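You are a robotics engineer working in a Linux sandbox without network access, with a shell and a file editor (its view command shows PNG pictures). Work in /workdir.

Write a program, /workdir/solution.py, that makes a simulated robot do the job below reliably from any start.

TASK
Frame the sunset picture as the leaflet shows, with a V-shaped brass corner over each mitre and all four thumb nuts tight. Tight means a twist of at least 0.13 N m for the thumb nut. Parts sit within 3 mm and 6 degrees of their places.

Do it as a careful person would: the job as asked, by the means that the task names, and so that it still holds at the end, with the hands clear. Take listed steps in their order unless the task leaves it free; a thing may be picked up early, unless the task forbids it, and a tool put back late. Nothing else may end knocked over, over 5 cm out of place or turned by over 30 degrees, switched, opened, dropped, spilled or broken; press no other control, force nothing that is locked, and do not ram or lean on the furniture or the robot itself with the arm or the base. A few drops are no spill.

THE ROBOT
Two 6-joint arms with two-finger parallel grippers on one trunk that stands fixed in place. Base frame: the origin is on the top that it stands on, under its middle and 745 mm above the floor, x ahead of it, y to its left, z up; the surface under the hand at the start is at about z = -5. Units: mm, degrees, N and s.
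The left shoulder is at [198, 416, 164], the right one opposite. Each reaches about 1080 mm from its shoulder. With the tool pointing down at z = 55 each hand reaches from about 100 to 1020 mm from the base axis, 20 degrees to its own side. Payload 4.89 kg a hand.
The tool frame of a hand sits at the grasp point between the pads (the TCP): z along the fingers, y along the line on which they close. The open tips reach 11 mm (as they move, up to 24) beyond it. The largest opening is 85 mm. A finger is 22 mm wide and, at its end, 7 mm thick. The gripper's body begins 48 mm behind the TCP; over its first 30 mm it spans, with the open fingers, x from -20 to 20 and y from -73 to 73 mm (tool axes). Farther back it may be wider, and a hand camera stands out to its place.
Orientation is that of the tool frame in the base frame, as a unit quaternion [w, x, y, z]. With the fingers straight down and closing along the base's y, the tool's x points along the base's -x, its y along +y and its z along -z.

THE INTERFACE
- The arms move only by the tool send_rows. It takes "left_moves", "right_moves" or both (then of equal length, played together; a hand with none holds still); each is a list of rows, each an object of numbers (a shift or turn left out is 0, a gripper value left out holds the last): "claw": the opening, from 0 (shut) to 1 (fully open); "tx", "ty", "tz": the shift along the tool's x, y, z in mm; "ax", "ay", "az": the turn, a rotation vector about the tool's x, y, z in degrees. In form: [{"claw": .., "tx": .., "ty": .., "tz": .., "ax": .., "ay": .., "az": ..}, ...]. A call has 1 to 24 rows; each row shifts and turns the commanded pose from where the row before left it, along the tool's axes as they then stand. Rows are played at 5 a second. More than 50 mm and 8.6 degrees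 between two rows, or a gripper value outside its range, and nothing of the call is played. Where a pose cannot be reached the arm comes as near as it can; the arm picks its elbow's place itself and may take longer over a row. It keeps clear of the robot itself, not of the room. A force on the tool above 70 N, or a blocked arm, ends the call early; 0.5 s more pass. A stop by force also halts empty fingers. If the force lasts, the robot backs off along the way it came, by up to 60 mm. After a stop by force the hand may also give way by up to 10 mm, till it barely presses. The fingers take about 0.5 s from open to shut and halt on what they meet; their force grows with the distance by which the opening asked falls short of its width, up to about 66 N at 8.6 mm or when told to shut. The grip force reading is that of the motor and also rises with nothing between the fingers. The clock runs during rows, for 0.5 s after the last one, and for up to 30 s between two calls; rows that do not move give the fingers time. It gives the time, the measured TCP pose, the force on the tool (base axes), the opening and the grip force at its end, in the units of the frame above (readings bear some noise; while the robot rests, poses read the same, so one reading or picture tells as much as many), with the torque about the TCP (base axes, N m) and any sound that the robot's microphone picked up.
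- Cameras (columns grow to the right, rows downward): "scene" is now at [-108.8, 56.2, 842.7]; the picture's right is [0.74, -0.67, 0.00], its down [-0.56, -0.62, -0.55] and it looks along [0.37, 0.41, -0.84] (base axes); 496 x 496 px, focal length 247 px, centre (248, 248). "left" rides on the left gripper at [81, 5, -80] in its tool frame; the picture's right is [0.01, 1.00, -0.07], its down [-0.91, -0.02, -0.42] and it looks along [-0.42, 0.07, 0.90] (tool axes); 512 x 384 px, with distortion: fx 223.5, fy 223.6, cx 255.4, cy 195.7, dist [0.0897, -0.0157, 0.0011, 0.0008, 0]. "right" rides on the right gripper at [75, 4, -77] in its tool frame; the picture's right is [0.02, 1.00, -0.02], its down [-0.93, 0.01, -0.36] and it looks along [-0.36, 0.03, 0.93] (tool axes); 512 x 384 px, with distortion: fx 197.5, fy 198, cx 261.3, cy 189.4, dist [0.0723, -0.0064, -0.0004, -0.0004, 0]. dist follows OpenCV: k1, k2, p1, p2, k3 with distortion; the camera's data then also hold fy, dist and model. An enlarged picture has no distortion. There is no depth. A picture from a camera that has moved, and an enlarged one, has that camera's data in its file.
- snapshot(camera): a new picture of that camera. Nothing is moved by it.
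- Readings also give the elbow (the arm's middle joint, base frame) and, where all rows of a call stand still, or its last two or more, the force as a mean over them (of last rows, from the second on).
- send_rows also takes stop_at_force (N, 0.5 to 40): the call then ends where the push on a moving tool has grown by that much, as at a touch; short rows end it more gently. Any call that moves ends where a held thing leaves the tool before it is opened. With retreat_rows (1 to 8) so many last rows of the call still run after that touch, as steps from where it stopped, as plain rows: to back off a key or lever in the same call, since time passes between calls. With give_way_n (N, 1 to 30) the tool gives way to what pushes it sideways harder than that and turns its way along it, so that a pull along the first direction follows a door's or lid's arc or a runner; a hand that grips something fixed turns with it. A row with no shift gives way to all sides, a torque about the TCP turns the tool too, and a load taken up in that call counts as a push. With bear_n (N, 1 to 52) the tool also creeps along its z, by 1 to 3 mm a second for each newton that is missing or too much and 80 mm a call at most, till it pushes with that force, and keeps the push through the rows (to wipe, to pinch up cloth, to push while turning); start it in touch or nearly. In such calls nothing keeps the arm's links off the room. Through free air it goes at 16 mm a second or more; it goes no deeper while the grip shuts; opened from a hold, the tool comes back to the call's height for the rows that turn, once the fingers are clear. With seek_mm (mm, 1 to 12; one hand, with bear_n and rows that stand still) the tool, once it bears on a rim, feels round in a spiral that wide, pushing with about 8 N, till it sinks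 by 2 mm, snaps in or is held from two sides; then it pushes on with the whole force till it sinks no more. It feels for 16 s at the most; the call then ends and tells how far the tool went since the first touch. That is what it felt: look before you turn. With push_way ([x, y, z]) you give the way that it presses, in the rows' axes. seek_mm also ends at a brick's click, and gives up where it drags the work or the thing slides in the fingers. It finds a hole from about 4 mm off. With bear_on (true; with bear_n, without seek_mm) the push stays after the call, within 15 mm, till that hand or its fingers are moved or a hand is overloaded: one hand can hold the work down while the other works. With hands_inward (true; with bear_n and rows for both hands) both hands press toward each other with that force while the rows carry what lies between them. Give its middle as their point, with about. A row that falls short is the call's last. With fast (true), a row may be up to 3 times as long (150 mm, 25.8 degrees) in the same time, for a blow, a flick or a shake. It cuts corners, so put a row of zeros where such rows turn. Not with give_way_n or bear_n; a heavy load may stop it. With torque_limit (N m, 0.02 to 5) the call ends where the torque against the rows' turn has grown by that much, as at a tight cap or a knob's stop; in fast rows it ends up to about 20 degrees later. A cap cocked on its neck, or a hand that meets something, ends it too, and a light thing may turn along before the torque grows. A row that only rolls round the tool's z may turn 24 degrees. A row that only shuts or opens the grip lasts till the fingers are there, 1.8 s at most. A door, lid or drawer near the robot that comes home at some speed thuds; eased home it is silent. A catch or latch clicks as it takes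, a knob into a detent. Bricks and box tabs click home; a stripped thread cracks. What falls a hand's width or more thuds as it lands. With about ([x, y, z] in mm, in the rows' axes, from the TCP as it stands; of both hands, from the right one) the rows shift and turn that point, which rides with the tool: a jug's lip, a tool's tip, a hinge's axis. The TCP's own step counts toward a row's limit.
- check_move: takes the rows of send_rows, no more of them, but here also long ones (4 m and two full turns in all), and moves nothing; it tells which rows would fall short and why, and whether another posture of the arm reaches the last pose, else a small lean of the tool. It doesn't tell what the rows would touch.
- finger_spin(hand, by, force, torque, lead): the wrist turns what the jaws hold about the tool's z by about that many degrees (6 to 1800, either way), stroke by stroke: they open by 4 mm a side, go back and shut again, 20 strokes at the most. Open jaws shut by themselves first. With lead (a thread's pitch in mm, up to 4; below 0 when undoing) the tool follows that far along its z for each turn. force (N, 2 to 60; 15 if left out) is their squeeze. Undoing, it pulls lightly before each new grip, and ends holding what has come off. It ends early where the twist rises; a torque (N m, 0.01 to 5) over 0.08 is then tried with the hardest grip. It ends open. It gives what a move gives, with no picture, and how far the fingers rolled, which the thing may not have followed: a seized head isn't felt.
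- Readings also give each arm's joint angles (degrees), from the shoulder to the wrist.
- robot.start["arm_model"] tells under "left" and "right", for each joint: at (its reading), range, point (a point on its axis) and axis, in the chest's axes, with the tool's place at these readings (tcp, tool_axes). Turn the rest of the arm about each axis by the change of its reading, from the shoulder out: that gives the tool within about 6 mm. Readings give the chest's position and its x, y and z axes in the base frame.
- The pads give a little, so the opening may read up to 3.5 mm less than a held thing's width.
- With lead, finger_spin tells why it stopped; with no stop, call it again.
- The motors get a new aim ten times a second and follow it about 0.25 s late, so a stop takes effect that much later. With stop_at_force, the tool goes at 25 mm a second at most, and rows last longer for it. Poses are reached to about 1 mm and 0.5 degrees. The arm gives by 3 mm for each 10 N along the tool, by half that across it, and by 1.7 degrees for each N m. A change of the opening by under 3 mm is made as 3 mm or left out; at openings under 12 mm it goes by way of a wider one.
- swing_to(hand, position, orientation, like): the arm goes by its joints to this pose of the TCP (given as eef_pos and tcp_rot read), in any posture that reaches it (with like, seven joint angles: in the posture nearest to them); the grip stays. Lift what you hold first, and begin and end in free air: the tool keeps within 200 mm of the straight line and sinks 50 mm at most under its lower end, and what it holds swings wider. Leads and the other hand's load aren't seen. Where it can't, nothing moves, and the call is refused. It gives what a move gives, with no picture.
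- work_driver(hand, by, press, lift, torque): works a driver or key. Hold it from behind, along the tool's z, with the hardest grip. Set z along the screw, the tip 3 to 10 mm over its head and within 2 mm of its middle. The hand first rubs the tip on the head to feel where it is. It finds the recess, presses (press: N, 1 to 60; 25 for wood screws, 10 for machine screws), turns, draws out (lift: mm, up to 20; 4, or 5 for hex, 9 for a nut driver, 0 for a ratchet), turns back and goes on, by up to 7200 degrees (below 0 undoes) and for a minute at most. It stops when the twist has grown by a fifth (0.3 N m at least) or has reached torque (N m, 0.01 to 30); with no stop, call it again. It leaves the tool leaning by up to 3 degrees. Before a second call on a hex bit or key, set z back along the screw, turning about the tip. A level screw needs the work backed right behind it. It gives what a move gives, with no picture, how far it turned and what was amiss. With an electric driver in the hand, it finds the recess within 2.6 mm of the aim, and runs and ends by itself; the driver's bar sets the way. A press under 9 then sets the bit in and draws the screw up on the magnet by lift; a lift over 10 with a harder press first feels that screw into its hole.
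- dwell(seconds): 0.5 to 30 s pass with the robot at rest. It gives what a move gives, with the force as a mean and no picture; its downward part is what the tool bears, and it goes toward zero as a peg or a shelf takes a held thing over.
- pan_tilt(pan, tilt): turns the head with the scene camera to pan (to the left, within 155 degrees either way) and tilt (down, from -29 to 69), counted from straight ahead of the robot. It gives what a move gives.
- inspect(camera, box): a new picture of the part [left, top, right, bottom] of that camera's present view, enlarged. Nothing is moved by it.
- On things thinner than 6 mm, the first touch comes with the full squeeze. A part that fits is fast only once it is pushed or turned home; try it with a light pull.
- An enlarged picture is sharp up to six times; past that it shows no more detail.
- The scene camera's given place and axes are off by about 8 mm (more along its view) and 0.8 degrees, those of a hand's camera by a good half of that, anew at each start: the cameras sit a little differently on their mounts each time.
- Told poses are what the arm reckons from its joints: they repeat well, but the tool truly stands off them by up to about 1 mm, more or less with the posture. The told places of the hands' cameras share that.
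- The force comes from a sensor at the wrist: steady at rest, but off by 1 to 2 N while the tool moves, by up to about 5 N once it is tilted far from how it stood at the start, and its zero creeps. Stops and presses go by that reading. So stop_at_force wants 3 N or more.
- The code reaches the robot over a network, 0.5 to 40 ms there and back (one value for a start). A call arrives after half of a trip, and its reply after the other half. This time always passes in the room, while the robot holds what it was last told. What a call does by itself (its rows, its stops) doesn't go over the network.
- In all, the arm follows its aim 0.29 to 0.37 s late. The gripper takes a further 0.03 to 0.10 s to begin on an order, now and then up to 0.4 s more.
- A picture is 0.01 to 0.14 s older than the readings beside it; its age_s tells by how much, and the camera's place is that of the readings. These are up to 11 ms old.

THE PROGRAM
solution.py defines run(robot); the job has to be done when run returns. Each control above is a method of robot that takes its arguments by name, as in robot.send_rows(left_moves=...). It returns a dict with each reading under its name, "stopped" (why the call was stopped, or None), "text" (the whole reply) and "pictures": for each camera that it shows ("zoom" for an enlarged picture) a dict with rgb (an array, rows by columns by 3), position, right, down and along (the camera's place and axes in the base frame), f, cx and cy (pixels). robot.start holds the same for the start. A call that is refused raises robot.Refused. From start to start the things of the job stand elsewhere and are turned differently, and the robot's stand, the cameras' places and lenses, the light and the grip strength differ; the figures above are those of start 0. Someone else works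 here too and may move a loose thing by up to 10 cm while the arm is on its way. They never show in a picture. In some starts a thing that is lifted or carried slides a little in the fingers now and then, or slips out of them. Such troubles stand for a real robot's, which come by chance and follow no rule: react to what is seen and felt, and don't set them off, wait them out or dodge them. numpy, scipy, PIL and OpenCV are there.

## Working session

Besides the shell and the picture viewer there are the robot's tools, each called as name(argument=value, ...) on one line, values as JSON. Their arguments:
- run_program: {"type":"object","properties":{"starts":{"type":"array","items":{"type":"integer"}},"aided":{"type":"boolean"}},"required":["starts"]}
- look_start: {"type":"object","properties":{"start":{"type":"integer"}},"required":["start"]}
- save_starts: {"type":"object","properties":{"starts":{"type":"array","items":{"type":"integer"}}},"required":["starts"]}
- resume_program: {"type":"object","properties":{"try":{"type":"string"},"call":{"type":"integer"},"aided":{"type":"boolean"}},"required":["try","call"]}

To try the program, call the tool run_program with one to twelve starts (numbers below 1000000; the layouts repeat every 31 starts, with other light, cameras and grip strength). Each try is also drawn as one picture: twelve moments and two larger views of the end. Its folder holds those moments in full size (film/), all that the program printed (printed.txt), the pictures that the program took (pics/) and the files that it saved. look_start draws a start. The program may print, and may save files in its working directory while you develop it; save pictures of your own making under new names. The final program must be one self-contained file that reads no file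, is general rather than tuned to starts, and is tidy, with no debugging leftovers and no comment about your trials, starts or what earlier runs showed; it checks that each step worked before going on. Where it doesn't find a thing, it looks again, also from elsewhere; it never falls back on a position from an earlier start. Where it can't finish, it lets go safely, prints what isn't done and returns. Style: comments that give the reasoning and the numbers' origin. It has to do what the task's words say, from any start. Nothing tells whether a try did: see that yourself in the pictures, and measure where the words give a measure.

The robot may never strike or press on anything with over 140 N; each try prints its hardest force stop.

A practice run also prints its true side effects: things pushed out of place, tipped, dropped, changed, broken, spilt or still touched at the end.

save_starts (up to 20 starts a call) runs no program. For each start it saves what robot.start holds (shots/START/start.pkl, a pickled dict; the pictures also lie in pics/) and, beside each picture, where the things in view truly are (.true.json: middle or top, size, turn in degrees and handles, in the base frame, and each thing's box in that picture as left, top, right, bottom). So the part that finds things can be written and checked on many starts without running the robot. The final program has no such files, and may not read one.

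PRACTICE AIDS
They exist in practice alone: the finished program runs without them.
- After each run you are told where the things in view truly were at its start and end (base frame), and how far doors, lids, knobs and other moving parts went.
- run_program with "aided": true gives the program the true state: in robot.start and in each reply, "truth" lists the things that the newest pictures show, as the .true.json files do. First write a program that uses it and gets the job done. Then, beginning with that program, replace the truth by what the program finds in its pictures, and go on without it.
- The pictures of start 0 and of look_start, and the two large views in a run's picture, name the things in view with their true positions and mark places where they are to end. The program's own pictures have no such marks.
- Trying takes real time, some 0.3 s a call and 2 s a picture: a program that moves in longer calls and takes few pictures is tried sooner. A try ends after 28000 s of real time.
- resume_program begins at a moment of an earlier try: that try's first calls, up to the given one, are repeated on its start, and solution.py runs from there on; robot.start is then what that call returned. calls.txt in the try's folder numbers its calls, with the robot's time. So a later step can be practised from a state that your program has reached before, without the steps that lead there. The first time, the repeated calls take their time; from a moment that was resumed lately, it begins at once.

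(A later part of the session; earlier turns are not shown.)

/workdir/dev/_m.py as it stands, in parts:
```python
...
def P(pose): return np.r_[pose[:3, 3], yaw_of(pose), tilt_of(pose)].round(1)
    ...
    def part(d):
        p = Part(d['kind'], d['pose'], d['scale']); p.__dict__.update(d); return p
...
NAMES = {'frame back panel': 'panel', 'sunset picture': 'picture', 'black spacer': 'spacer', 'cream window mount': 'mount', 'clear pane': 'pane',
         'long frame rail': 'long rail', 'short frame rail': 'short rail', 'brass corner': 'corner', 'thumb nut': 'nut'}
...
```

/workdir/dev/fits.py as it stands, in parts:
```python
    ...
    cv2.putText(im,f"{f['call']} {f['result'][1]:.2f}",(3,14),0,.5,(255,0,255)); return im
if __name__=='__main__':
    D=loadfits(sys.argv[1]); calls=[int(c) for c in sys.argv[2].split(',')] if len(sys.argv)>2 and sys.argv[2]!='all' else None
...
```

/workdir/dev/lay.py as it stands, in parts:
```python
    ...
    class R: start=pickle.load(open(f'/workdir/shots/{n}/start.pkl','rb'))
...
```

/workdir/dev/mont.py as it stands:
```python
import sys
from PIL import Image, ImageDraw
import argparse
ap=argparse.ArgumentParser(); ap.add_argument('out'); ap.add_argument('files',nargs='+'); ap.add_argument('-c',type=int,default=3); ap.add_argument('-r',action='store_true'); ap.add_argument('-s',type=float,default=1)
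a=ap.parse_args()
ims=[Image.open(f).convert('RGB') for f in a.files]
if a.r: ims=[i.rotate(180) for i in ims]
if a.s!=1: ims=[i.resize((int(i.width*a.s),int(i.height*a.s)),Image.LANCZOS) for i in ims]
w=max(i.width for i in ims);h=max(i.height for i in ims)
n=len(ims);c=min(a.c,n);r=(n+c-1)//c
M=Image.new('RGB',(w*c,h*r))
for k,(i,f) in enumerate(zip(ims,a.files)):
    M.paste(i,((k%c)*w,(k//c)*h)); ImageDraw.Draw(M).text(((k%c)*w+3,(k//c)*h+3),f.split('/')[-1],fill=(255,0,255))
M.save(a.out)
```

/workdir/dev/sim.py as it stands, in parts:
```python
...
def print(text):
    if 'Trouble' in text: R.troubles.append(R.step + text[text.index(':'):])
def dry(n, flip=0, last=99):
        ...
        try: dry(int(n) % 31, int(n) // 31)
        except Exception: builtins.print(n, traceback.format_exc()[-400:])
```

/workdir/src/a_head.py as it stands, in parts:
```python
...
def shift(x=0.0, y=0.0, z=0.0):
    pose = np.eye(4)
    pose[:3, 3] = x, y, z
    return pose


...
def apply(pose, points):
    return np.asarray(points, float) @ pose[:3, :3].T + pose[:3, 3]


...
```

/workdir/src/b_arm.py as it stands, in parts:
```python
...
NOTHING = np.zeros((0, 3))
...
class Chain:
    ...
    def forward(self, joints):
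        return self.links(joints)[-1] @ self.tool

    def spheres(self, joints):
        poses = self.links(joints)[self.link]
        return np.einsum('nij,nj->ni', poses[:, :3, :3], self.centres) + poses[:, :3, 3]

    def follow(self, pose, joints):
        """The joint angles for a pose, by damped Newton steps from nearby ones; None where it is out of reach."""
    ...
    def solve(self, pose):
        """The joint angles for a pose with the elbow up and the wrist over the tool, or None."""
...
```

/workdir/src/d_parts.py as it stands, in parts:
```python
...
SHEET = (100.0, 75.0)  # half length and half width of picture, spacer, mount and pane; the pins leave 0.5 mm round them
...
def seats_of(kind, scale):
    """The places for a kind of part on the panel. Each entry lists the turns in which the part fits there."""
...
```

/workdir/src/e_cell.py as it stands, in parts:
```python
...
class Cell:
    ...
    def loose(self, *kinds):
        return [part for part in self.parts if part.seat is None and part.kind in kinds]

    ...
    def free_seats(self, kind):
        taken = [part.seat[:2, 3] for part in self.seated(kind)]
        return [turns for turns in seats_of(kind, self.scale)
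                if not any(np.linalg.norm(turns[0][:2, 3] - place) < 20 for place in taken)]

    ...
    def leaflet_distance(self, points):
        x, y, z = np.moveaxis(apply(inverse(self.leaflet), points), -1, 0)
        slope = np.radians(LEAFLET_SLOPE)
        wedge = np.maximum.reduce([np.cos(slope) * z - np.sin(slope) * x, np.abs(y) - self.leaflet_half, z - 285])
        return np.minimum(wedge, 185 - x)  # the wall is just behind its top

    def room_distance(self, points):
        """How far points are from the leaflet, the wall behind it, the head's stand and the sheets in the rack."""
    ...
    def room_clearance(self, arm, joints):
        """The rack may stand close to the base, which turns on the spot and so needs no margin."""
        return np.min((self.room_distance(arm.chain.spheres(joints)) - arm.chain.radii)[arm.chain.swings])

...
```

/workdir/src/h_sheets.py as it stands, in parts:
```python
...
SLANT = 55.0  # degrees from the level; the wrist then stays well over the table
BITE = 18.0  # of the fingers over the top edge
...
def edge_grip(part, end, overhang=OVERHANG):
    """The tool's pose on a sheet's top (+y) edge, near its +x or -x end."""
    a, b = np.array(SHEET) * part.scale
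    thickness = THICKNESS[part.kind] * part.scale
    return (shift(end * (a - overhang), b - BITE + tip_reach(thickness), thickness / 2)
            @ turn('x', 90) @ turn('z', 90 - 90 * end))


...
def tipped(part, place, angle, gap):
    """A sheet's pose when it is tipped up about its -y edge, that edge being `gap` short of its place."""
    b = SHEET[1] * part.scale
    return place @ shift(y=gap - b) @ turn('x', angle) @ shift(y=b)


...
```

```bash
cd /workdir && sed -i 's/builtins.print(n, traceback.format_exc()\[-400:\])/builtins.print(n, traceback.format_exc()[-160:].replace("\\n", " "))/' dev/sim.py && cat > dev/t27.py <<'EOF'
exec(open('/workdir/dev/sim.py').read())
def why(cell, arm, pose, load=NOTHING, joints=None):
    c = arm.chain
    slack = c.slack; c.slack = lambda j: 1; j = c.solve(pose) if joints is None else c.follow(pose, joints); c.slack = slack
    if j is None: return 'no ik'
    S = c.spheres(j); o = cell.other(arm); T = o.chain.spheres(o.parking); pts = apply(c.forward(j), np.r_[load, [[0, 0, 15]]])
    def gap(a, ar, b, br): return np.min(np.linalg.norm(a[:, None] - b, axis=2) - np.reshape(ar, (-1, 1)) - br)
    d = dict(slack=3 * c.slack(j), leaf=np.min(cell.leaflet_distance(S) - c.radii), room=cell.room_clearance(arm, j), table=np.min((S[:, 2] - c.radii)[(c.link > 0) & (c.link < 5)]) - cell.table - 55,
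             other=gap(S, c.radii, T, o.chain.radii) - 50, self=gap(S[c.link == 5], c.radii[c.link == 5], S[c.link < 2], c.radii[c.link < 2]), load=gap(pts, 0, S[c.link < 3], c.radii[c.link < 3]), lroom=np.min(cell.room_distance(pts)) + 10)
    return j.round().astype(int).tolist(), {k: round(v) for k, v in d.items() if v < 8}
if __name__ == '__main__':
  for n in (6, 10):
    dry(n); arm = cell.left; part = cell.loose('picture')[0]
    builtins.print('panel', P(cell.panel.pose), 'picture', P(part.pose), 'leaflet', P(cell.leaflet), cell.right.parking.round())
    for end, seat in itertools.product((1, -1), seats_of(part.kind, part.scale)[0]):
        grip, place = edge_grip(part, end), cell.panel.pose @ seat
        laying = [tipped(part, place, angle, 3) @ grip for angle in (90, 70, SLANT)]
        laying.append(shift(*(apply(place, [0, SHEET[1] * part.scale, 0]) - apply(laying[-1], [0, 0, 24]))) @ laying[-1])
        laying = [shift(z=45) @ laying[0] @ shift(x=-35), *laying, laying[-1] @ shift(z=-50)]
        builtins.print(end, [why(cell, arm, p)[1] for p in [shift(z=BITE + 25) @ part.pose @ grip] + laying], why(cell, arm, laying[0])[0], why(cell, arm, laying[-1])[0])
  for n in (21, 22):
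    dry(n); builtins.print('panel', P(cell.panel.pose), 'leaflet', P(cell.leaflet), [P(p.pose) for p in R.world.loose('corner')], [P(cell.panel.pose @ s[0]) for s in cell.free_seats('corner')], [l for l in LOG if 'plan corner' in l or 'slide' in l][::2])
  dry(12); builtins.print('panel', P(cell.panel.pose), 'leaflet', P(cell.leaflet), [(t['name'], t['centre'], t.get('size'), t.get('yaw')) for t in R.world.things if t['name'] not in NAMES])
EOF
python3 dev/t27.py
```

```text
6 1s 56 leaflet=155@0 sheet=85@end arm=185@0     ['1: the picture cannot be brought to the panel.', 'FAILED']
panel [264.  324.    9.6 -82.    0. ] picture [282.9 696.4  73.    3.   90. ] leaflet [518.1 160.1  -2.5   3.    0. ] [-144.  -24.   96.   72.   90.  -24.]
1 [{}, {'slack': -21}, {'slack': 3}, {}, {}, {}, {}] [-13, -62, 140, 78, 90, 85] [-9, 8, 123, 96, 91, 89]
1 [{}, {}, {}, {'slack': -58, 'self': 7}, 'o', 'o', {'slack': -145, 'table': -44, 'self': -43}] [-10, -33, 135, 101, 90, -92] [33, -103, 170, 94, 112, -54]
-1 [{}, {'slack': -21}, {'slack': -56, 'self': -37}, {}, {}, {}, {}] [-13, -62, 140, 78, 90, -95] [-9, 8, 123, 96, 91, -91]
-1 [{}, {}, {}, {}, {'slack': -43}, 'o', {'slack': -145, 'table': -44, 'self': -23}] [-10, -33, 135, 101, 90, 88] [33, -103, 170, 94, 112, 126]
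10 1s 55 leaflet=108@0 sheet=19@0 arm=80@0     ['1: the picture cannot be brought to the panel.', 'FAILED']
panel [284.    9.   12.4 -90.    0. ] picture [264.  432.4  76.    2.   90. ] leaflet [497.1 -45.9   0.1   3.    0. ] [-144.  -24.   96.   72.   90.  -24.]
1 [{'room': -7}, {}, {}, {}, {}, {}, {}] [52, -6, 117, 111, 90, 142] [28, 28, 95, 92, 74, 114]
1 [{'room': -7}, {}, {}, {}, {}, {}, {'room': -13}] [39, 3, 108, 111, 90, -51] [75, 10, 136, 157, 124, -18]
-1 [{'slack': -26, 'room': -55}, {}, {}, {}, {}, {}, {}] [51, -7, 117, 111, 90, -39] [28, 28, 95, 92, 74, -66]
-1 [{'slack': -26, 'room': -55}, {}, {}, {}, {}, {}, {'room': -13}] [39, 3, 108, 111, 90, 129] [75, 10, 136, 157, 124, 162]
21 13s 396 leaflet=-1@13 sheet=112@4 arm=74@6 llrrlllll3 slide  ['0l', '0l', '0l', '6r', '6r'] ['14: the corner cannot be brought to a seat.', 'FAILED']
panel [ 347.   299.    10.5 -110.     0. ] leaflet [497.1 -45.9  -2.8   3.    0. ] [array([582.6, -64.1,   9. ,  99. ,   0. ])] [array([308.1, 425.1,  33. ,  70. ,   0. ])] ['[231 308s] slide -24.0 left long rail [ -0.   0.   0.   0.   0. -24.]', '[239 320s] plan corner left lean 0 [ 12.6   12.6   -8.75 -50.  ]', '[253 338s] plan corner left lean 0 [ 12.6   -8.75 -50.  ]', '[268 361s] plan corner left lean 30 [ -8.75 -50.  ]']
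22 12s 472 leaflet=18@14 sheet=25@1 arm=72@8 ll1llllllrrrrr  missing n  
panel [ 280.    15.     4.3 -179.     0. ] leaflet [497.1 -45.9  -9.2   3.    0. ] [] [] ['[452 247s] plan corner left lean 0 [12.48 12.51  8.54  5.6 ]', '[468 273s] plan corner left lean 0 [12.51  8.54  5.6 ]', '[483 293s] plan corner right lean 0 [8.54 5.6 ]', '[512 351s] plan corner right lean 0 [9.6]']
12 2s 40 leaflet=167@0 sheet=682@0 arm=95@0    ['0l', '0l', '0l', '0l', '0l', '0l', '0l', '0l', '0l', '0l', '0l', '0l', '0l', '0l', '0l', '0l', '0l', '0l'] ['0: the left arm reaches too few views of the panel.', 'FAILED']
panel [546.  645.    6.4 -48.    0. ] leaflet [497.1 -45.9   0.    3.    0. ] []
```

```bash
cd /workdir && python3 dev/mont.py dev/m.png shots/12/pics/000_scene.png shots/6/pics/000_scene.png shots/10/pics/000_scene.png shots/21/pics/000_scene.png shots/22/pics/000_scene.png shots/8/pics/000_scene.png -c 3 -s 1; ls runs/027_start12
```

```text
pics
```

View /workdir/dev/m.png

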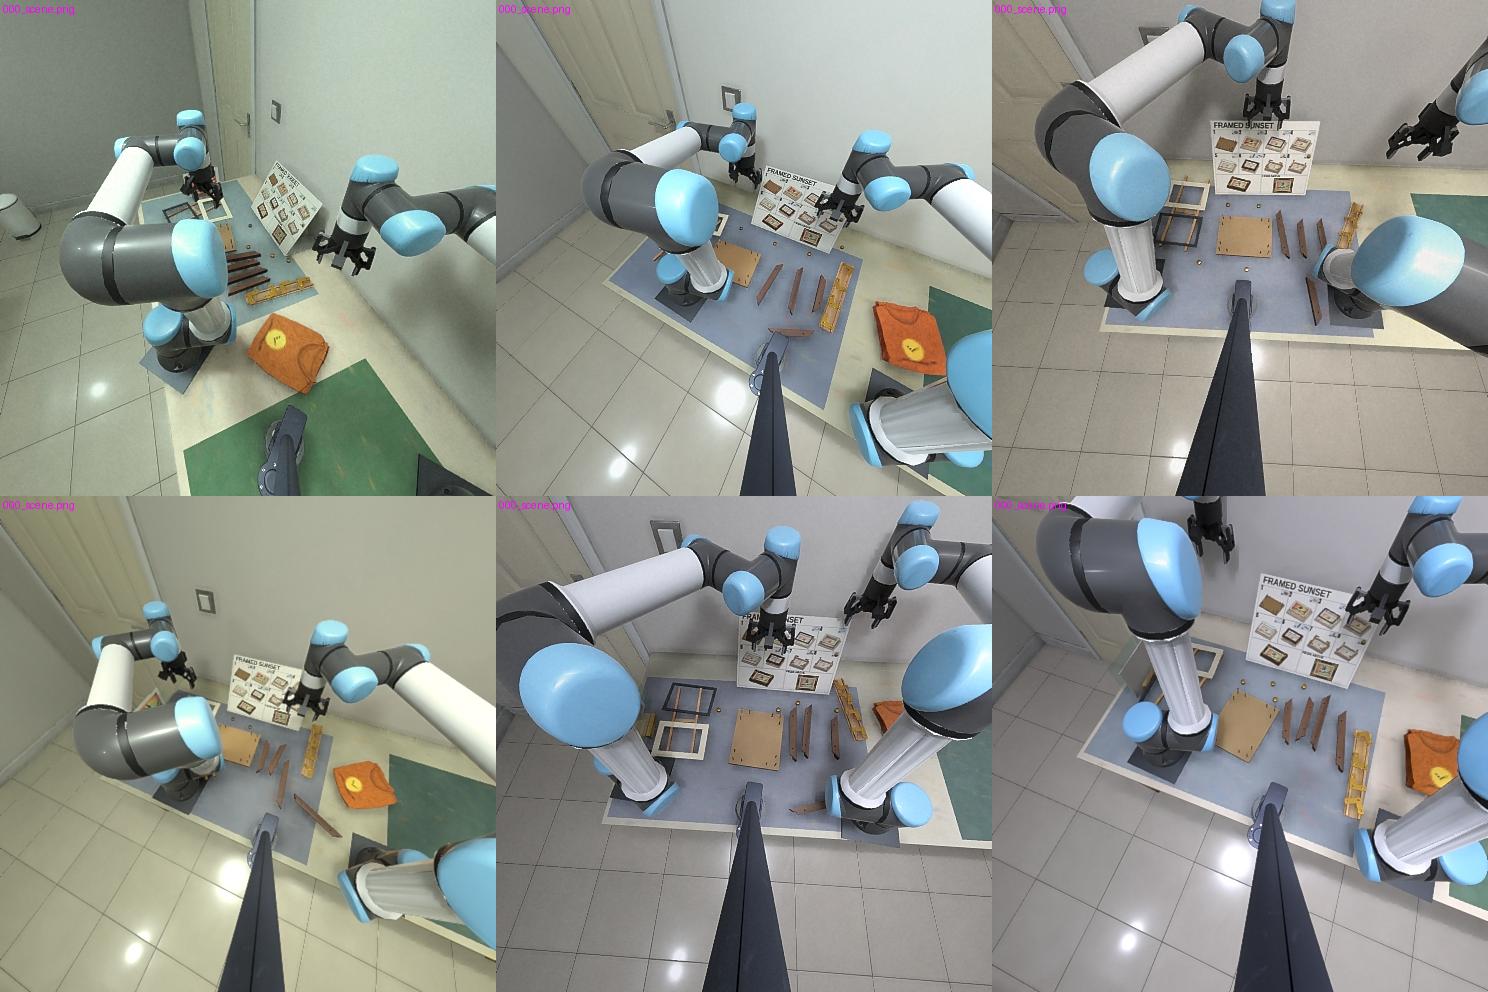

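```bash
cd /workdir && wc -l src/*.py && ls dev runs 2>/dev/null | head -100
```

```text
    98 src/a_head.py
   246 src/b_arm.py
   213 src/c_camera.py
   116 src/d_parts.py
   272 src/e_cell.py
   256 src/f_find.py
   154 src/g_survey.py
   234 src/h_sheets.py
   268 src/i_flat.py
   139 src/j_nuts.py
    37 src/z_main.py
  2033 total
dev:
_m.py
aim.pkl
aim.py
aim2.py
aimdata.py
b.sh
ba.py
ba2.py
cal0.pkl
cal1.pkl
dat.py
devlib.py
ed.py
ev.py
fits.py
geo.py
geo2.py
lay.py
lib0.py
m.png
m0.png
m1.png
m1.py
m2.png
m2.py
m3.png
m3.py
mont.py
off.py
p.sh
p5.py
pp.py
probe1.py
show.py
showdata.py
sim.py
simall.sh
slips.py
t1.py
t10.py
t11.py
t12.py
t2.py
t20.py
t21.py
t22.py
t23.py
t24.py
t25.py
t26.py
t27.py
t3.py
t4.py
t4b.py
t5.py
t6.py
t7.py
t8.py
t9.py
tab.py
tab.txt
tail.py
tr.py
two.sh
v0.py
x27.npy

runs:
002_start1
004_start1
005_start1
006_start1
007_start27
008_start27
009_start27
010_start27
011_start27
012_start27
013_start27
014_start27
015_start27
016_start27
017_start27
018_start27
019_start27
020_start27
021_start27
022_start27
023_start27
024_start0
024_start1
024_start12
024_start6
025_start1
026_start62
026_start63
026_start64
026_start65
026_start66
```

```bash
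cd /workdir && cat src/a_head.py src/b_arm.py src/d_parts.py
```

```text
"""Frames the sunset picture as the leaflet shows it.

The leaflet's order: picture (face up), spacer, window mount and pane between the back panel's pins, the four rails
onto the pins, a brass corner over each mitre, a thumb nut on each stud.

Units are mm, degrees, N and N m. A pose is a 4 x 4 matrix in the base frame.
"""
import copy
import functools
import itertools

import cv2
import numpy as np
from scipy.ndimage import gaussian_filter1d, maximum_filter
from scipy.optimize import least_squares
from scipy.spatial.transform import Rotation


class Trouble(Exception):
    """A step did not work out; the text says how."""


class NoWay(Trouble):
    """An arm cannot get to a pose; it has not moved."""


# ---------------------------------------------------------------------------------------------------------------------
# Poses

def turn(axis, degrees):
    """The pose that turns about the x, y or z axis."""
    pose = np.eye(4)
    i, j = {'x': (1, 2), 'y': (2, 0), 'z': (0, 1)}[axis]
    c, s = np.cos(np.radians(degrees)), np.sin(np.radians(degrees))
    pose[i, i], pose[i, j], pose[j, i], pose[j, j] = c, -s, s, c
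    return pose


def shift(x=0.0, y=0.0, z=0.0):
    pose = np.eye(4)
    pose[:3, 3] = x, y, z
    return pose


def motion(six):
    """The pose of a shift (first three numbers) and a rotation vector in degrees (last three)."""
    pose = shift(*six[:3])
    pose[:3, :3] = cv2.Rodrigues(np.radians(np.asarray(six[3:], float)))[0]
    return pose


def six_of(pose):
    return np.r_[pose[:3, 3], np.degrees(Rotation.from_matrix(pose[:3, :3]).as_rotvec())]


def inverse(pose):
    back = np.eye(4)
    back[:3, :3] = pose[:3, :3].T
    back[:3, 3] = -back[:3, :3] @ pose[:3, 3]
    return back


def apply(pose, points):
    return np.asarray(points, float) @ pose[:3, :3].T + pose[:3, 3]


def yaw_of(pose):
    return np.degrees(np.arctan2(pose[1, 0], pose[0, 0]))


def tilt_of(pose):
    return np.degrees(np.arccos(min(1.0, abs(pose[2, 2]))))


def lying(x, y, z, yaw):
    return shift(x, y, z) @ turn('z', yaw)


def apart(a, b):
    """Distance and angle between two poses."""
    six = six_of(inverse(a) @ b)
    return np.linalg.norm(six[:3]), np.linalg.norm(six[3:])


def between(a, b, share):
    return a @ motion(share * six_of(inverse(a) @ b))


def unit(vector):
    return vector / np.maximum(np.linalg.norm(vector, axis=-1, keepdims=True), 1e-9)


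def box_corners(low, high):
    return np.array(list(itertools.product(*zip(low, high))), float)


DOWN = turn('y', 180)  # the tool pointing down, its camera on the -x side


# ---------------------------------------------------------------------------------------------------------------------
# The arms

LANDING = np.array([0.3, 0.3, 0.3, 0.1, 0.1, 0.1])  # the scatter of the pose read about the pose commanded
NOTHING = np.zeros((0, 3))


def tip_reach(opening):
    """How far the finger tips reach beyond the TCP: they swing on 57 mm links, from 11 mm (open) to 24 mm (shut)."""
    return np.sqrt(57.15 ** 2 - (opening / 2 - 4.9) ** 2) - 32.7


class Chain:
    """An arm's kinematics from robot.start['arm_model'], and its links as rows of spheres."""

    def __init__(self, model, chest):
        used = [i for i, axis in enumerate(model['axis']) if np.any(axis)]
        self.used = used
        self.at = np.array(model['at'])[used]
        self.range = np.array(model['range'])[used]
        self.points = apply(chest, model['point'])[used]
        self.axes = unit(np.array(model['axis'])[used] @ chest[:3, :3].T)
        u, _, vt = np.linalg.svd(np.array(model['tool_axes']).T)
        self.tool = shift(*model['tcp'])
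        self.tool[:3, :3] = u @ vt
        self.tool = chest @ self.tool
        self.base = self.points[0]
        self.roll_sign = np.sign(self.axes[5] @ self.tool[:3, 2])
        # The joint housings and tubes, with radii as the scene camera shows them.
        base, shoulder, elbow, wrist1, wrist2, flange = self.points
        side = unit(shoulder - base)
        wrist3 = flange - 100 * self.tool[:3, 2]
        tubes = [(0, base - [0, 0, 100], base + [0, 0, 20], 66), (0, base, shoulder + 20 * side, 62),
                 (1, shoulder, elbow + 131 * side, 52), (2, elbow + 150 * side, elbow, 58), (2, elbow, wrist1, 42),
                 (3, wrist1 - 20 * side, wrist2, 42), (4, wrist2, wrist3, 42),
                 (5, wrist3 - 20 * self.tool[:3, 2], flange + 35 * self.tool[:3, 2], 42)]
        balls = [(link, a + share * (b - a), radius) for link, a, b, radius in tubes
                 for share in np.linspace(0, 1, 2 + int(np.linalg.norm(b - a) / radius))]
        # The knuckles (73 mm to either side) and the hand camera on its bracket.
        hand = [((0, y, z), 22) for y in (-50, -25, 0, 25, 50) for z in (-75, -50)]
        hand += [((x, y, z), 24) for x, z in ((55, -115), (84, -100)) for y in (-10, 15)]
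        balls += [(5, apply(self.tool, point), radius) for point, radius in hand]
        self.link, self.centres, self.radii = (np.array(column) for column in zip(*balls))
        self.swings = np.linalg.norm((self.centres - base)[:, :2], axis=1) > 1

    def links(self, joints):
        poses, pose = [], np.eye(4)
        for point, axis, angle in zip(self.points, self.axes, np.radians(joints - self.at)):
            step = np.eye(4)
            step[:3, :3] = cv2.Rodrigues(axis * angle)[0]
            step[:3, 3] = point - step[:3, :3] @ point
            pose = pose @ step
            poses.append(pose)
        return np.array(poses)

    def forward(self, joints):
        return self.links(joints)[-1] @ self.tool

    def spheres(self, joints):
        poses = self.links(joints)[self.link]
        return np.einsum('nij,nj->ni', poses[:, :3, :3], self.centres) + poses[:, :3, 3]

    def follow(self, pose, joints):
        """The joint angles for a pose, by damped Newton steps from nearby ones; None where it is out of reach."""
        joints = np.array(joints, float)
        for _ in range(30):
            links = self.links(joints)
            tool = links[-1] @ self.tool
            error = np.r_[pose[:3, 3] - tool[:3, 3], 200 * cv2.Rodrigues(pose[:3, :3] @ tool[:3, :3].T)[0].ravel()]
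            if np.linalg.norm(error) < 0.02:
                return joints
            axes = np.einsum('nij,nj->ni', links[:, :3, :3], self.axes)
            points = np.einsum('nij,nj->ni', links[:, :3, :3], self.points) + links[:, :3, 3]
            jacobian = np.c_[np.cross(axes, tool[:3, 3] - points), 200 * axes].T
            step = np.degrees(np.linalg.solve(jacobian.T @ jacobian + 10 * np.eye(6), jacobian.T @ error))
            joints += step * min(1, 25 / np.abs(step).max())
        return None

    def solve(self, pose):
        """The joint angles for a pose with the elbow up and the wrist over the tool, or None."""
        joints = np.array([0, 0, 100, 100, 90, 0.0])
        wrist = pose[:3, 3] - 242 * pose[:3, 2] - self.base
        here = self.forward(joints)[:3, 3] - self.base
        swing = np.degrees(np.arctan2(wrist[1], wrist[0]) - np.arctan2(here[1], here[0]))
        joints[0] = (swing * self.axes[0, 2] + 180) % 360 - 180
        joints[5] = self.roll_sign * yaw_of(inverse(self.forward(joints)) @ pose)
        joints = self.follow(pose, joints)
        if joints is None:
            return None
        joints[5] = (joints[5] + 180) % 360 - 180
        return joints if self.slack(joints) > 0 else None

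    def slack(self, joints):
        """Degrees to the nearest joint limit, less a margin. A stretched elbow and a flat wrist count as limits, and
        so do the angles at which check_move has the arm meet itself: 159 at the elbow, -58 at the shoulder."""
        limits = np.minimum(joints - self.range[:, 0], self.range[:, 1] - joints).min() - 4
        return min(limits, joints[2] - 25, 70 - abs(joints[4] - 90), 2 * (158 - joints[2]), joints[1] + 55)


class Arm:
    """One arm: its last readings, the pose last commanded (rows count from that one) and what it holds."""

    def __init__(self, cell, name):
        start = cell.robot.start
        chest = shift(*start['chest position'])
        chest[:3, :3] = np.array(start['chest axes']).T
        self.cell, self.name = cell, name
        self.chain = Chain(start['arm_model'][name], chest)
        self.aim, self.doubt = self.pose, np.diag(LANDING ** 2)
        self.parking = self.joints
        self.load = NOTHING  # points on what the hand holds, in the tool frame
        self.source = None  # the tool's pose where it took that up
        self.mounts = []  # the camera's told pose on the tool, once for each picture
        self.camera_error = np.zeros(6)
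        self.calibrated = False
        self.note_mount(start['pictures'][name])

    def reading(self, what):
        return self.cell.readings[f'{self.name}_{what}']

    @property
    def pose(self):
        w, x, y, z = self.reading('tcp_rot')
        pose = shift(*self.reading('eef_pos'))
        pose[:3, :3] = Rotation.from_quat([x, y, z, w]).as_matrix()
        return pose

    @property
    def joints(self):
        return np.array(self.reading('joint angles'))[self.chain.used]

    @property
    def force(self):
        return np.array(self.reading('force'))

    @property
    def torque(self):
        return np.array(self.reading('wrist_torque'))

    @property
    def opening(self):
        return self.reading('opening')

    def note_mount(self, data):
        self.mounts.append(inverse(self.pose) @ told_pose(data))

    @property
    def mount(self):
        """The told pose of the camera on the tool. The mean evens out the rounding of the tool's quaternion."""
        first = self.mounts[0]
        return first @ motion(np.median([six_of(inverse(first) @ mount) for mount in self.mounts], axis=0))

    def rows(self, poses):
        """Rows from the commanded pose through these poses, and where they end. A step too long for a row is split.

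        Rows are rounded to 0.1 mm and degrees, so each one takes up what the rounding of the last has left over."""
        rows, here = [], self.aim
        for pose in poses:
            distance, angle = apart(here, pose)
            count, first = int(max(distance / 49, angle / 8.3)) + 1, here
            for i in range(1, count + 1):
                step = np.round(six_of(inverse(here) @ between(first, pose, i / count)), 1)
                rows.append(dict(zip(('tx', 'ty', 'tz', 'ax', 'ay', 'az'), step.tolist())))
                here = here @ motion(step)
        return rows, here

    def send(self, rows, **options):
        """Plays rows. True if the force or torque limit that was asked for ended them; any other stop is trouble."""
        reply = self.cell.call('send_rows', **{f'{self.name}_moves': rows}, **options)
        stopped = reply['stopped'] or ('a pose is out of reach' if 'out of reach' in reply['text'] else '')
        if stopped:
            self.reset_aim()
        if stopped and 'asked' not in stopped:
            raise Trouble(f'the {self.name} arm: {stopped}')
        return bool(stopped)

    def play(self, poses, opening=None, **options):
        """Moves through the poses, one row each. True if a touch ended the move."""
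        rows, end = self.rows(poses)
        path = sum(abs(row[key]) for row in rows for key in ('tx', 'ty', 'tz'))
        if opening is not None:
            rows[0]['claw'] = float(np.clip(opening / 85, 0, 1))
        if any(self.send(rows[i:i + 24], **options) for i in range(0, len(rows), 24)):
            return True
        back = inverse(end) @ self.aim
        self.aim = end
        # The commanded pose is never told, and 0.1 degrees of error in it grow to 1 mm over a long move. So a Kalman
        # filter corrects it from each landing in free air.
        carry = np.kron(np.eye(2), back[:3, :3])
        carry[:3, 3:] = np.radians(np.cross(back[:3, 3], back[:3, :3].T).T)
        self.doubt = carry @ self.doubt @ carry.T + np.diag(LANDING ** 2) / 25
        error = six_of(inverse(self.aim) @ self.pose)
        if path > 50 and not options and np.max(np.abs(error) / LANDING) > 8:  # a stop under load has thrown it off
            self.reset_aim()
        elif path > 2 and not options:
            gain = self.doubt @ np.linalg.inv(self.doubt + np.diag(LANDING ** 2))
            self.aim, self.doubt = self.aim @ motion(gain @ error), self.doubt - gain @ self.doubt
        return False

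    def reset_aim(self):
        """After a stop the robot counts from where the tool stands."""
        self.aim, self.doubt = self.pose, np.diag(LANDING ** 2)

    def line(self, goal, step=30.0, **options):
        """Moves straight to the goal in rows of this many mm."""
        distance, angle = apart(self.aim, goal)
        count = int(max(distance / step, angle / min(8, step))) + 1
        return self.play([between(self.aim, goal, (i + 1) / count) for i in range(count)], **options)

    def rise(self, height):
        """Straight up, gently at first."""
        self.play([shift(z=height * share) @ self.aim for share in (0.06, 0.18, 0.36, 0.64, 1)])

    def lower(self, goal, force=4.0, step=3.0):
        """Moves straight to the goal unless something is touched; the tool then barely presses on that."""
        return self.line(goal, step, stop_at_force=force)

    def grip(self, opening):
        self.play([self.aim], opening=opening)

    def settle(self, goal):
        """Goes to a pose in free air. The joints stick within 0.5 mm, so a poor landing is made anew from aside."""
        self.line(goal)
        for attempt in range(3):
            if np.hypot(*(inverse(goal) @ self.pose)[:2, 3]) < 0.45 + 0.1 * attempt:
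                break
            self.play([goal @ shift(2, 2 - 4 * (attempt % 2), -2), goal, goal])

    def roll(self, angle, advance=0.0, **options):
        """Advances along the tool, then turns the last joint to this angle in the 24 degree rows allowed for that."""
        degrees = angle - self.chain.roll_sign * self.joints[5]
        count = int(abs(degrees) / 23.9) + 1
        step = round(degrees / count, 1)
        self.aim = self.aim @ lying(0, 0, advance, step * count)
        return self.send([{'tz': advance}] + [{'az': step}] * count, **options)

    def wiggle(self, radius, force):
        """Bears down with this force while it circles twice, as one eases a part onto pins."""
        centre = self.aim
        ring = [shift(*apply(turn('z', angle), [radius, 0, 0])) @ centre for angle in range(0, 720, 60)]
        way = {'push_way': np.round(-centre[2, :3], 3).tolist()} if tilt_of(centre) > 5 else {}
        self.play([centre, *ring, centre, centre], bear_n=force, **way)
        # The push stays on after the call, and the arm gives 0.3 mm for each newton of it.
        self.aim = shift(z=self.pose[2, 3] - 0.3 * force - centre[2, 3]) @ centre
        self.doubt[2, 2] += 1

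# ---------------------------------------------------------------------------------------------------------------------
# The parts. Sizes were measured from calibrated close-ups, for a 200 x 150 picture; a kit is these times one scale.

PANEL = (119.0, 94.0, 13.0)  # half length, half width, thickness
SHEET = (100.0, 75.0)  # half length and half width of picture, spacer, mount and pane; the pins leave 0.5 mm round them
THICKNESS = {'picture': 3.0, 'spacer': 5.0, 'mount': 3.0, 'pane': 3.0}
LEVEL = {'picture': 0.0, 'spacer': 3.0, 'mount': 8.0, 'pane': 11.0}  # of each sheet's underside over the panel
RACK = (50.0, 39.5, 26.0)  # half length, half width and height of the rack in which picture and pane stand
SLOT_GAP, SLOT_FLOOR = 45.0, 6.0  # between its two slots, and the height of their bottom
BAR = {'spacer': 12.0, 'mount': 23.0}  # from the outer edge to the window
STUD = (103.0, 78.0, 35.5)  # place and height of a threaded stud; a pin stands 32 mm from it along either side
PIN_GAP, PIN_HEIGHT = 32.0, 27.0  # the pins taper from 5 to 2 mm at the top, so they catch what is within 1.7 mm
RAIL_HALF = {'long rail': 118.5, 'short rail': 93.5}
RAIL_OUT, RAIL_IN, RAIL_HEIGHT, RAIL_LIP = 16.0, 10.0, 22.0, 8.0  # the holes' line to the outer and the inner edge
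LEG_HALF, LEG_END, BRASS = 8.75, 43.75, 4.0  # a corner's leg: half its width, knee hole to its end, thickness
NUT_RADIUS, NUT_HEIGHT, DOME = 9.4, 13.5, (8.6, 11.0)  # the dome: its rim's radius and height
ORDER = ('picture', 'spacer', 'mount', 'pane', 'long rail', 'short rail', 'corner', 'nut')
LEAFLET_SLOPE = 54.0  # degrees from the level; it is 400 to 440 mm wide and up to 280 high


def shape_of(kind):
    """A part's outline and the boxes (low and high corner) that hold it, in its own frame.

    That frame lies in the underside: in the middle for the sheets and a nut, between the holes of a rail (y outward),
    in the knee hole of a corner (legs along -x and -y). The panel's lies in its top."""
    if kind == 'panel':
        a, b, thickness = PANEL
        studs = [((x - 3, y - 3, 0), (x + 3, y + 3, STUD[2])) for x, y in rectangle(*STUD[:2])]
        pins = [((x - 3, y - 3, 0), (x + 3, y + 3, PIN_HEIGHT))
                for x, y in rectangle(STUD[0] - PIN_GAP, STUD[1]) + rectangle(STUD[0], STUD[1] - PIN_GAP)]
        return polygon(rectangle(a, b), 0, thickness), [((-a, -b, -thickness), (a, b, 0)), *studs, *pins]
    if kind == 'rack':
        a, b, top = RACK
        return polygon(rectangle(a, b), top, top), [((-a, -b, 0), (a, b, top))]
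    if kind in THICKNESS:
        (a, b), top = SHEET, THICKNESS[kind]
        outline = polygon(rectangle(a, b), top, top)
        if kind not in BAR:
            return outline, [((-a, -b, 0), (a, b, top))]
        c, d = a - BAR[kind], b - BAR[kind]
        return (outline + polygon(rectangle(c, d)[::-1], top, top),
                [((-a, -b, 0), (a, -d, top)), ((-a, d, 0), (a, b, top)),
                 ((-a, -b, 0), (-c, b, top)), ((c, -b, 0), (a, b, top))])
    if kind in RAIL_HALF:
        half, inner = RAIL_HALF[kind], RAIL_HALF[kind] - RAIL_OUT - RAIL_IN
        corners = [(half, RAIL_OUT), (-half, RAIL_OUT), (-inner, -RAIL_IN), (inner, -RAIL_IN)]
        outline = polygon(corners, RAIL_HEIGHT, RAIL_LIP, 2.0)
        notch = half + 0.5 - RAIL_OUT  # where the stud passes through the mitre
        outline = outline[np.hypot(np.abs(outline.points[:, 0]) - notch, outline.points[:, 1]) > 5]
        for side in (-1, 1):
            outline += circle(side * (notch - PIN_GAP), 0, RAIL_HEIGHT, 2.7, hole=True)
        return outline, [((-inner - 6, -RAIL_IN, 0), (inner + 6, RAIL_OUT, RAIL_HEIGHT)),
                         ((-half, 3, 0), (half, RAIL_OUT, RAIL_HEIGHT))]
    if kind == 'corner':
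        w, e = LEG_HALF, LEG_END
        outline = polygon([(w, w), (-e, w), (-e, -w), (-w, -w), (-w, -e), (w, -e)], BRASS, BRASS, 1.5)
        for x, y in ((0, 0), (-PIN_GAP, 0), (0, -PIN_GAP)):
            outline += circle(x, y, BRASS, 3.25, hole=True)
        return outline, [((-e, -w, 0), (w, w, BRASS)), ((-w, -e, 0), (w, w, BRASS))]
    r = NUT_RADIUS
    rim = circle(0, 0, DOME[1], DOME[0], count=48, wall=DOME[1])
    rim.wall += (r - DOME[0]) * rim.outward
    return rim.solid(), [((-r, -r, 0), (r, r, NUT_HEIGHT))]


class Part:
    def __init__(self, kind, pose, scale):
        self.kind, self.pose, self.scale = kind, pose, scale
        self.seat = None  # its pose on the panel, once it is there
        self.tight = False  # of a nut
        self.nominal, self.nominal_boxes = shape_of(kind)

    @property
    def outline(self):
        return self.nominal.scaled(self.scale)

    @property
    def boxes(self):
        return np.array(self.nominal_boxes, float) * self.scale

    @property
    def centre(self):
        return apply(self.pose, self.boxes.mean((0, 1)))

    def bodies(self):
        return [apply(self.pose, box_corners(*box)) for box in self.boxes]

    def hull(self):
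        """Points all over the part, in its own frame, no more than 40 mm apart."""
        grids = [[np.linspace(a, b, 2 + int((b - a) / 40)) for a, b in zip(*box)] for box in self.boxes]
        return np.concatenate([np.array(list(itertools.product(*grid))) for grid in grids])

    def distance(self, points, axes=3):
        """How far points are from the part; with two axes, as seen from above."""
        local = apply(inverse(self.pose), points)[..., :axes]
        return np.min([box_distance(local, *box) for box in self.boxes[..., :axes]], axis=0)


def box_distance(points, low, high):
    beyond = np.maximum(low - points, points - high)
    return np.linalg.norm(np.maximum(beyond, 0), axis=-1) + np.minimum(beyond.max(-1), 0)


def seats_of(kind, scale):
    """The places for a kind of part on the panel. Each entry lists the turns in which the part fits there."""
    if kind in THICKNESS:
        return [[lying(0, 0, LEVEL[kind] * scale, yaw) for yaw in (0, 180)]]
    if kind in RAIL_HALF:
        yaws, out = ((0, 180), STUD[1]) if kind == 'long rail' else ((90, 270), STUD[0])
        return [[turn('z', yaw) @ shift(y=out * scale)] for yaw in yaws]
    studs = zip(rectangle(STUD[0] * scale, STUD[1] * scale), (180, 270, 0, 90))
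    if kind == 'corner':
        return [[lying(x, y, RAIL_HEIGHT * scale, yaw)] for (x, y), yaw in studs]
    return [[lying(x, y, (RAIL_HEIGHT + BRASS) * scale, yaw) for yaw in range(0, 360, 45)] for (x, y), _ in studs]
```

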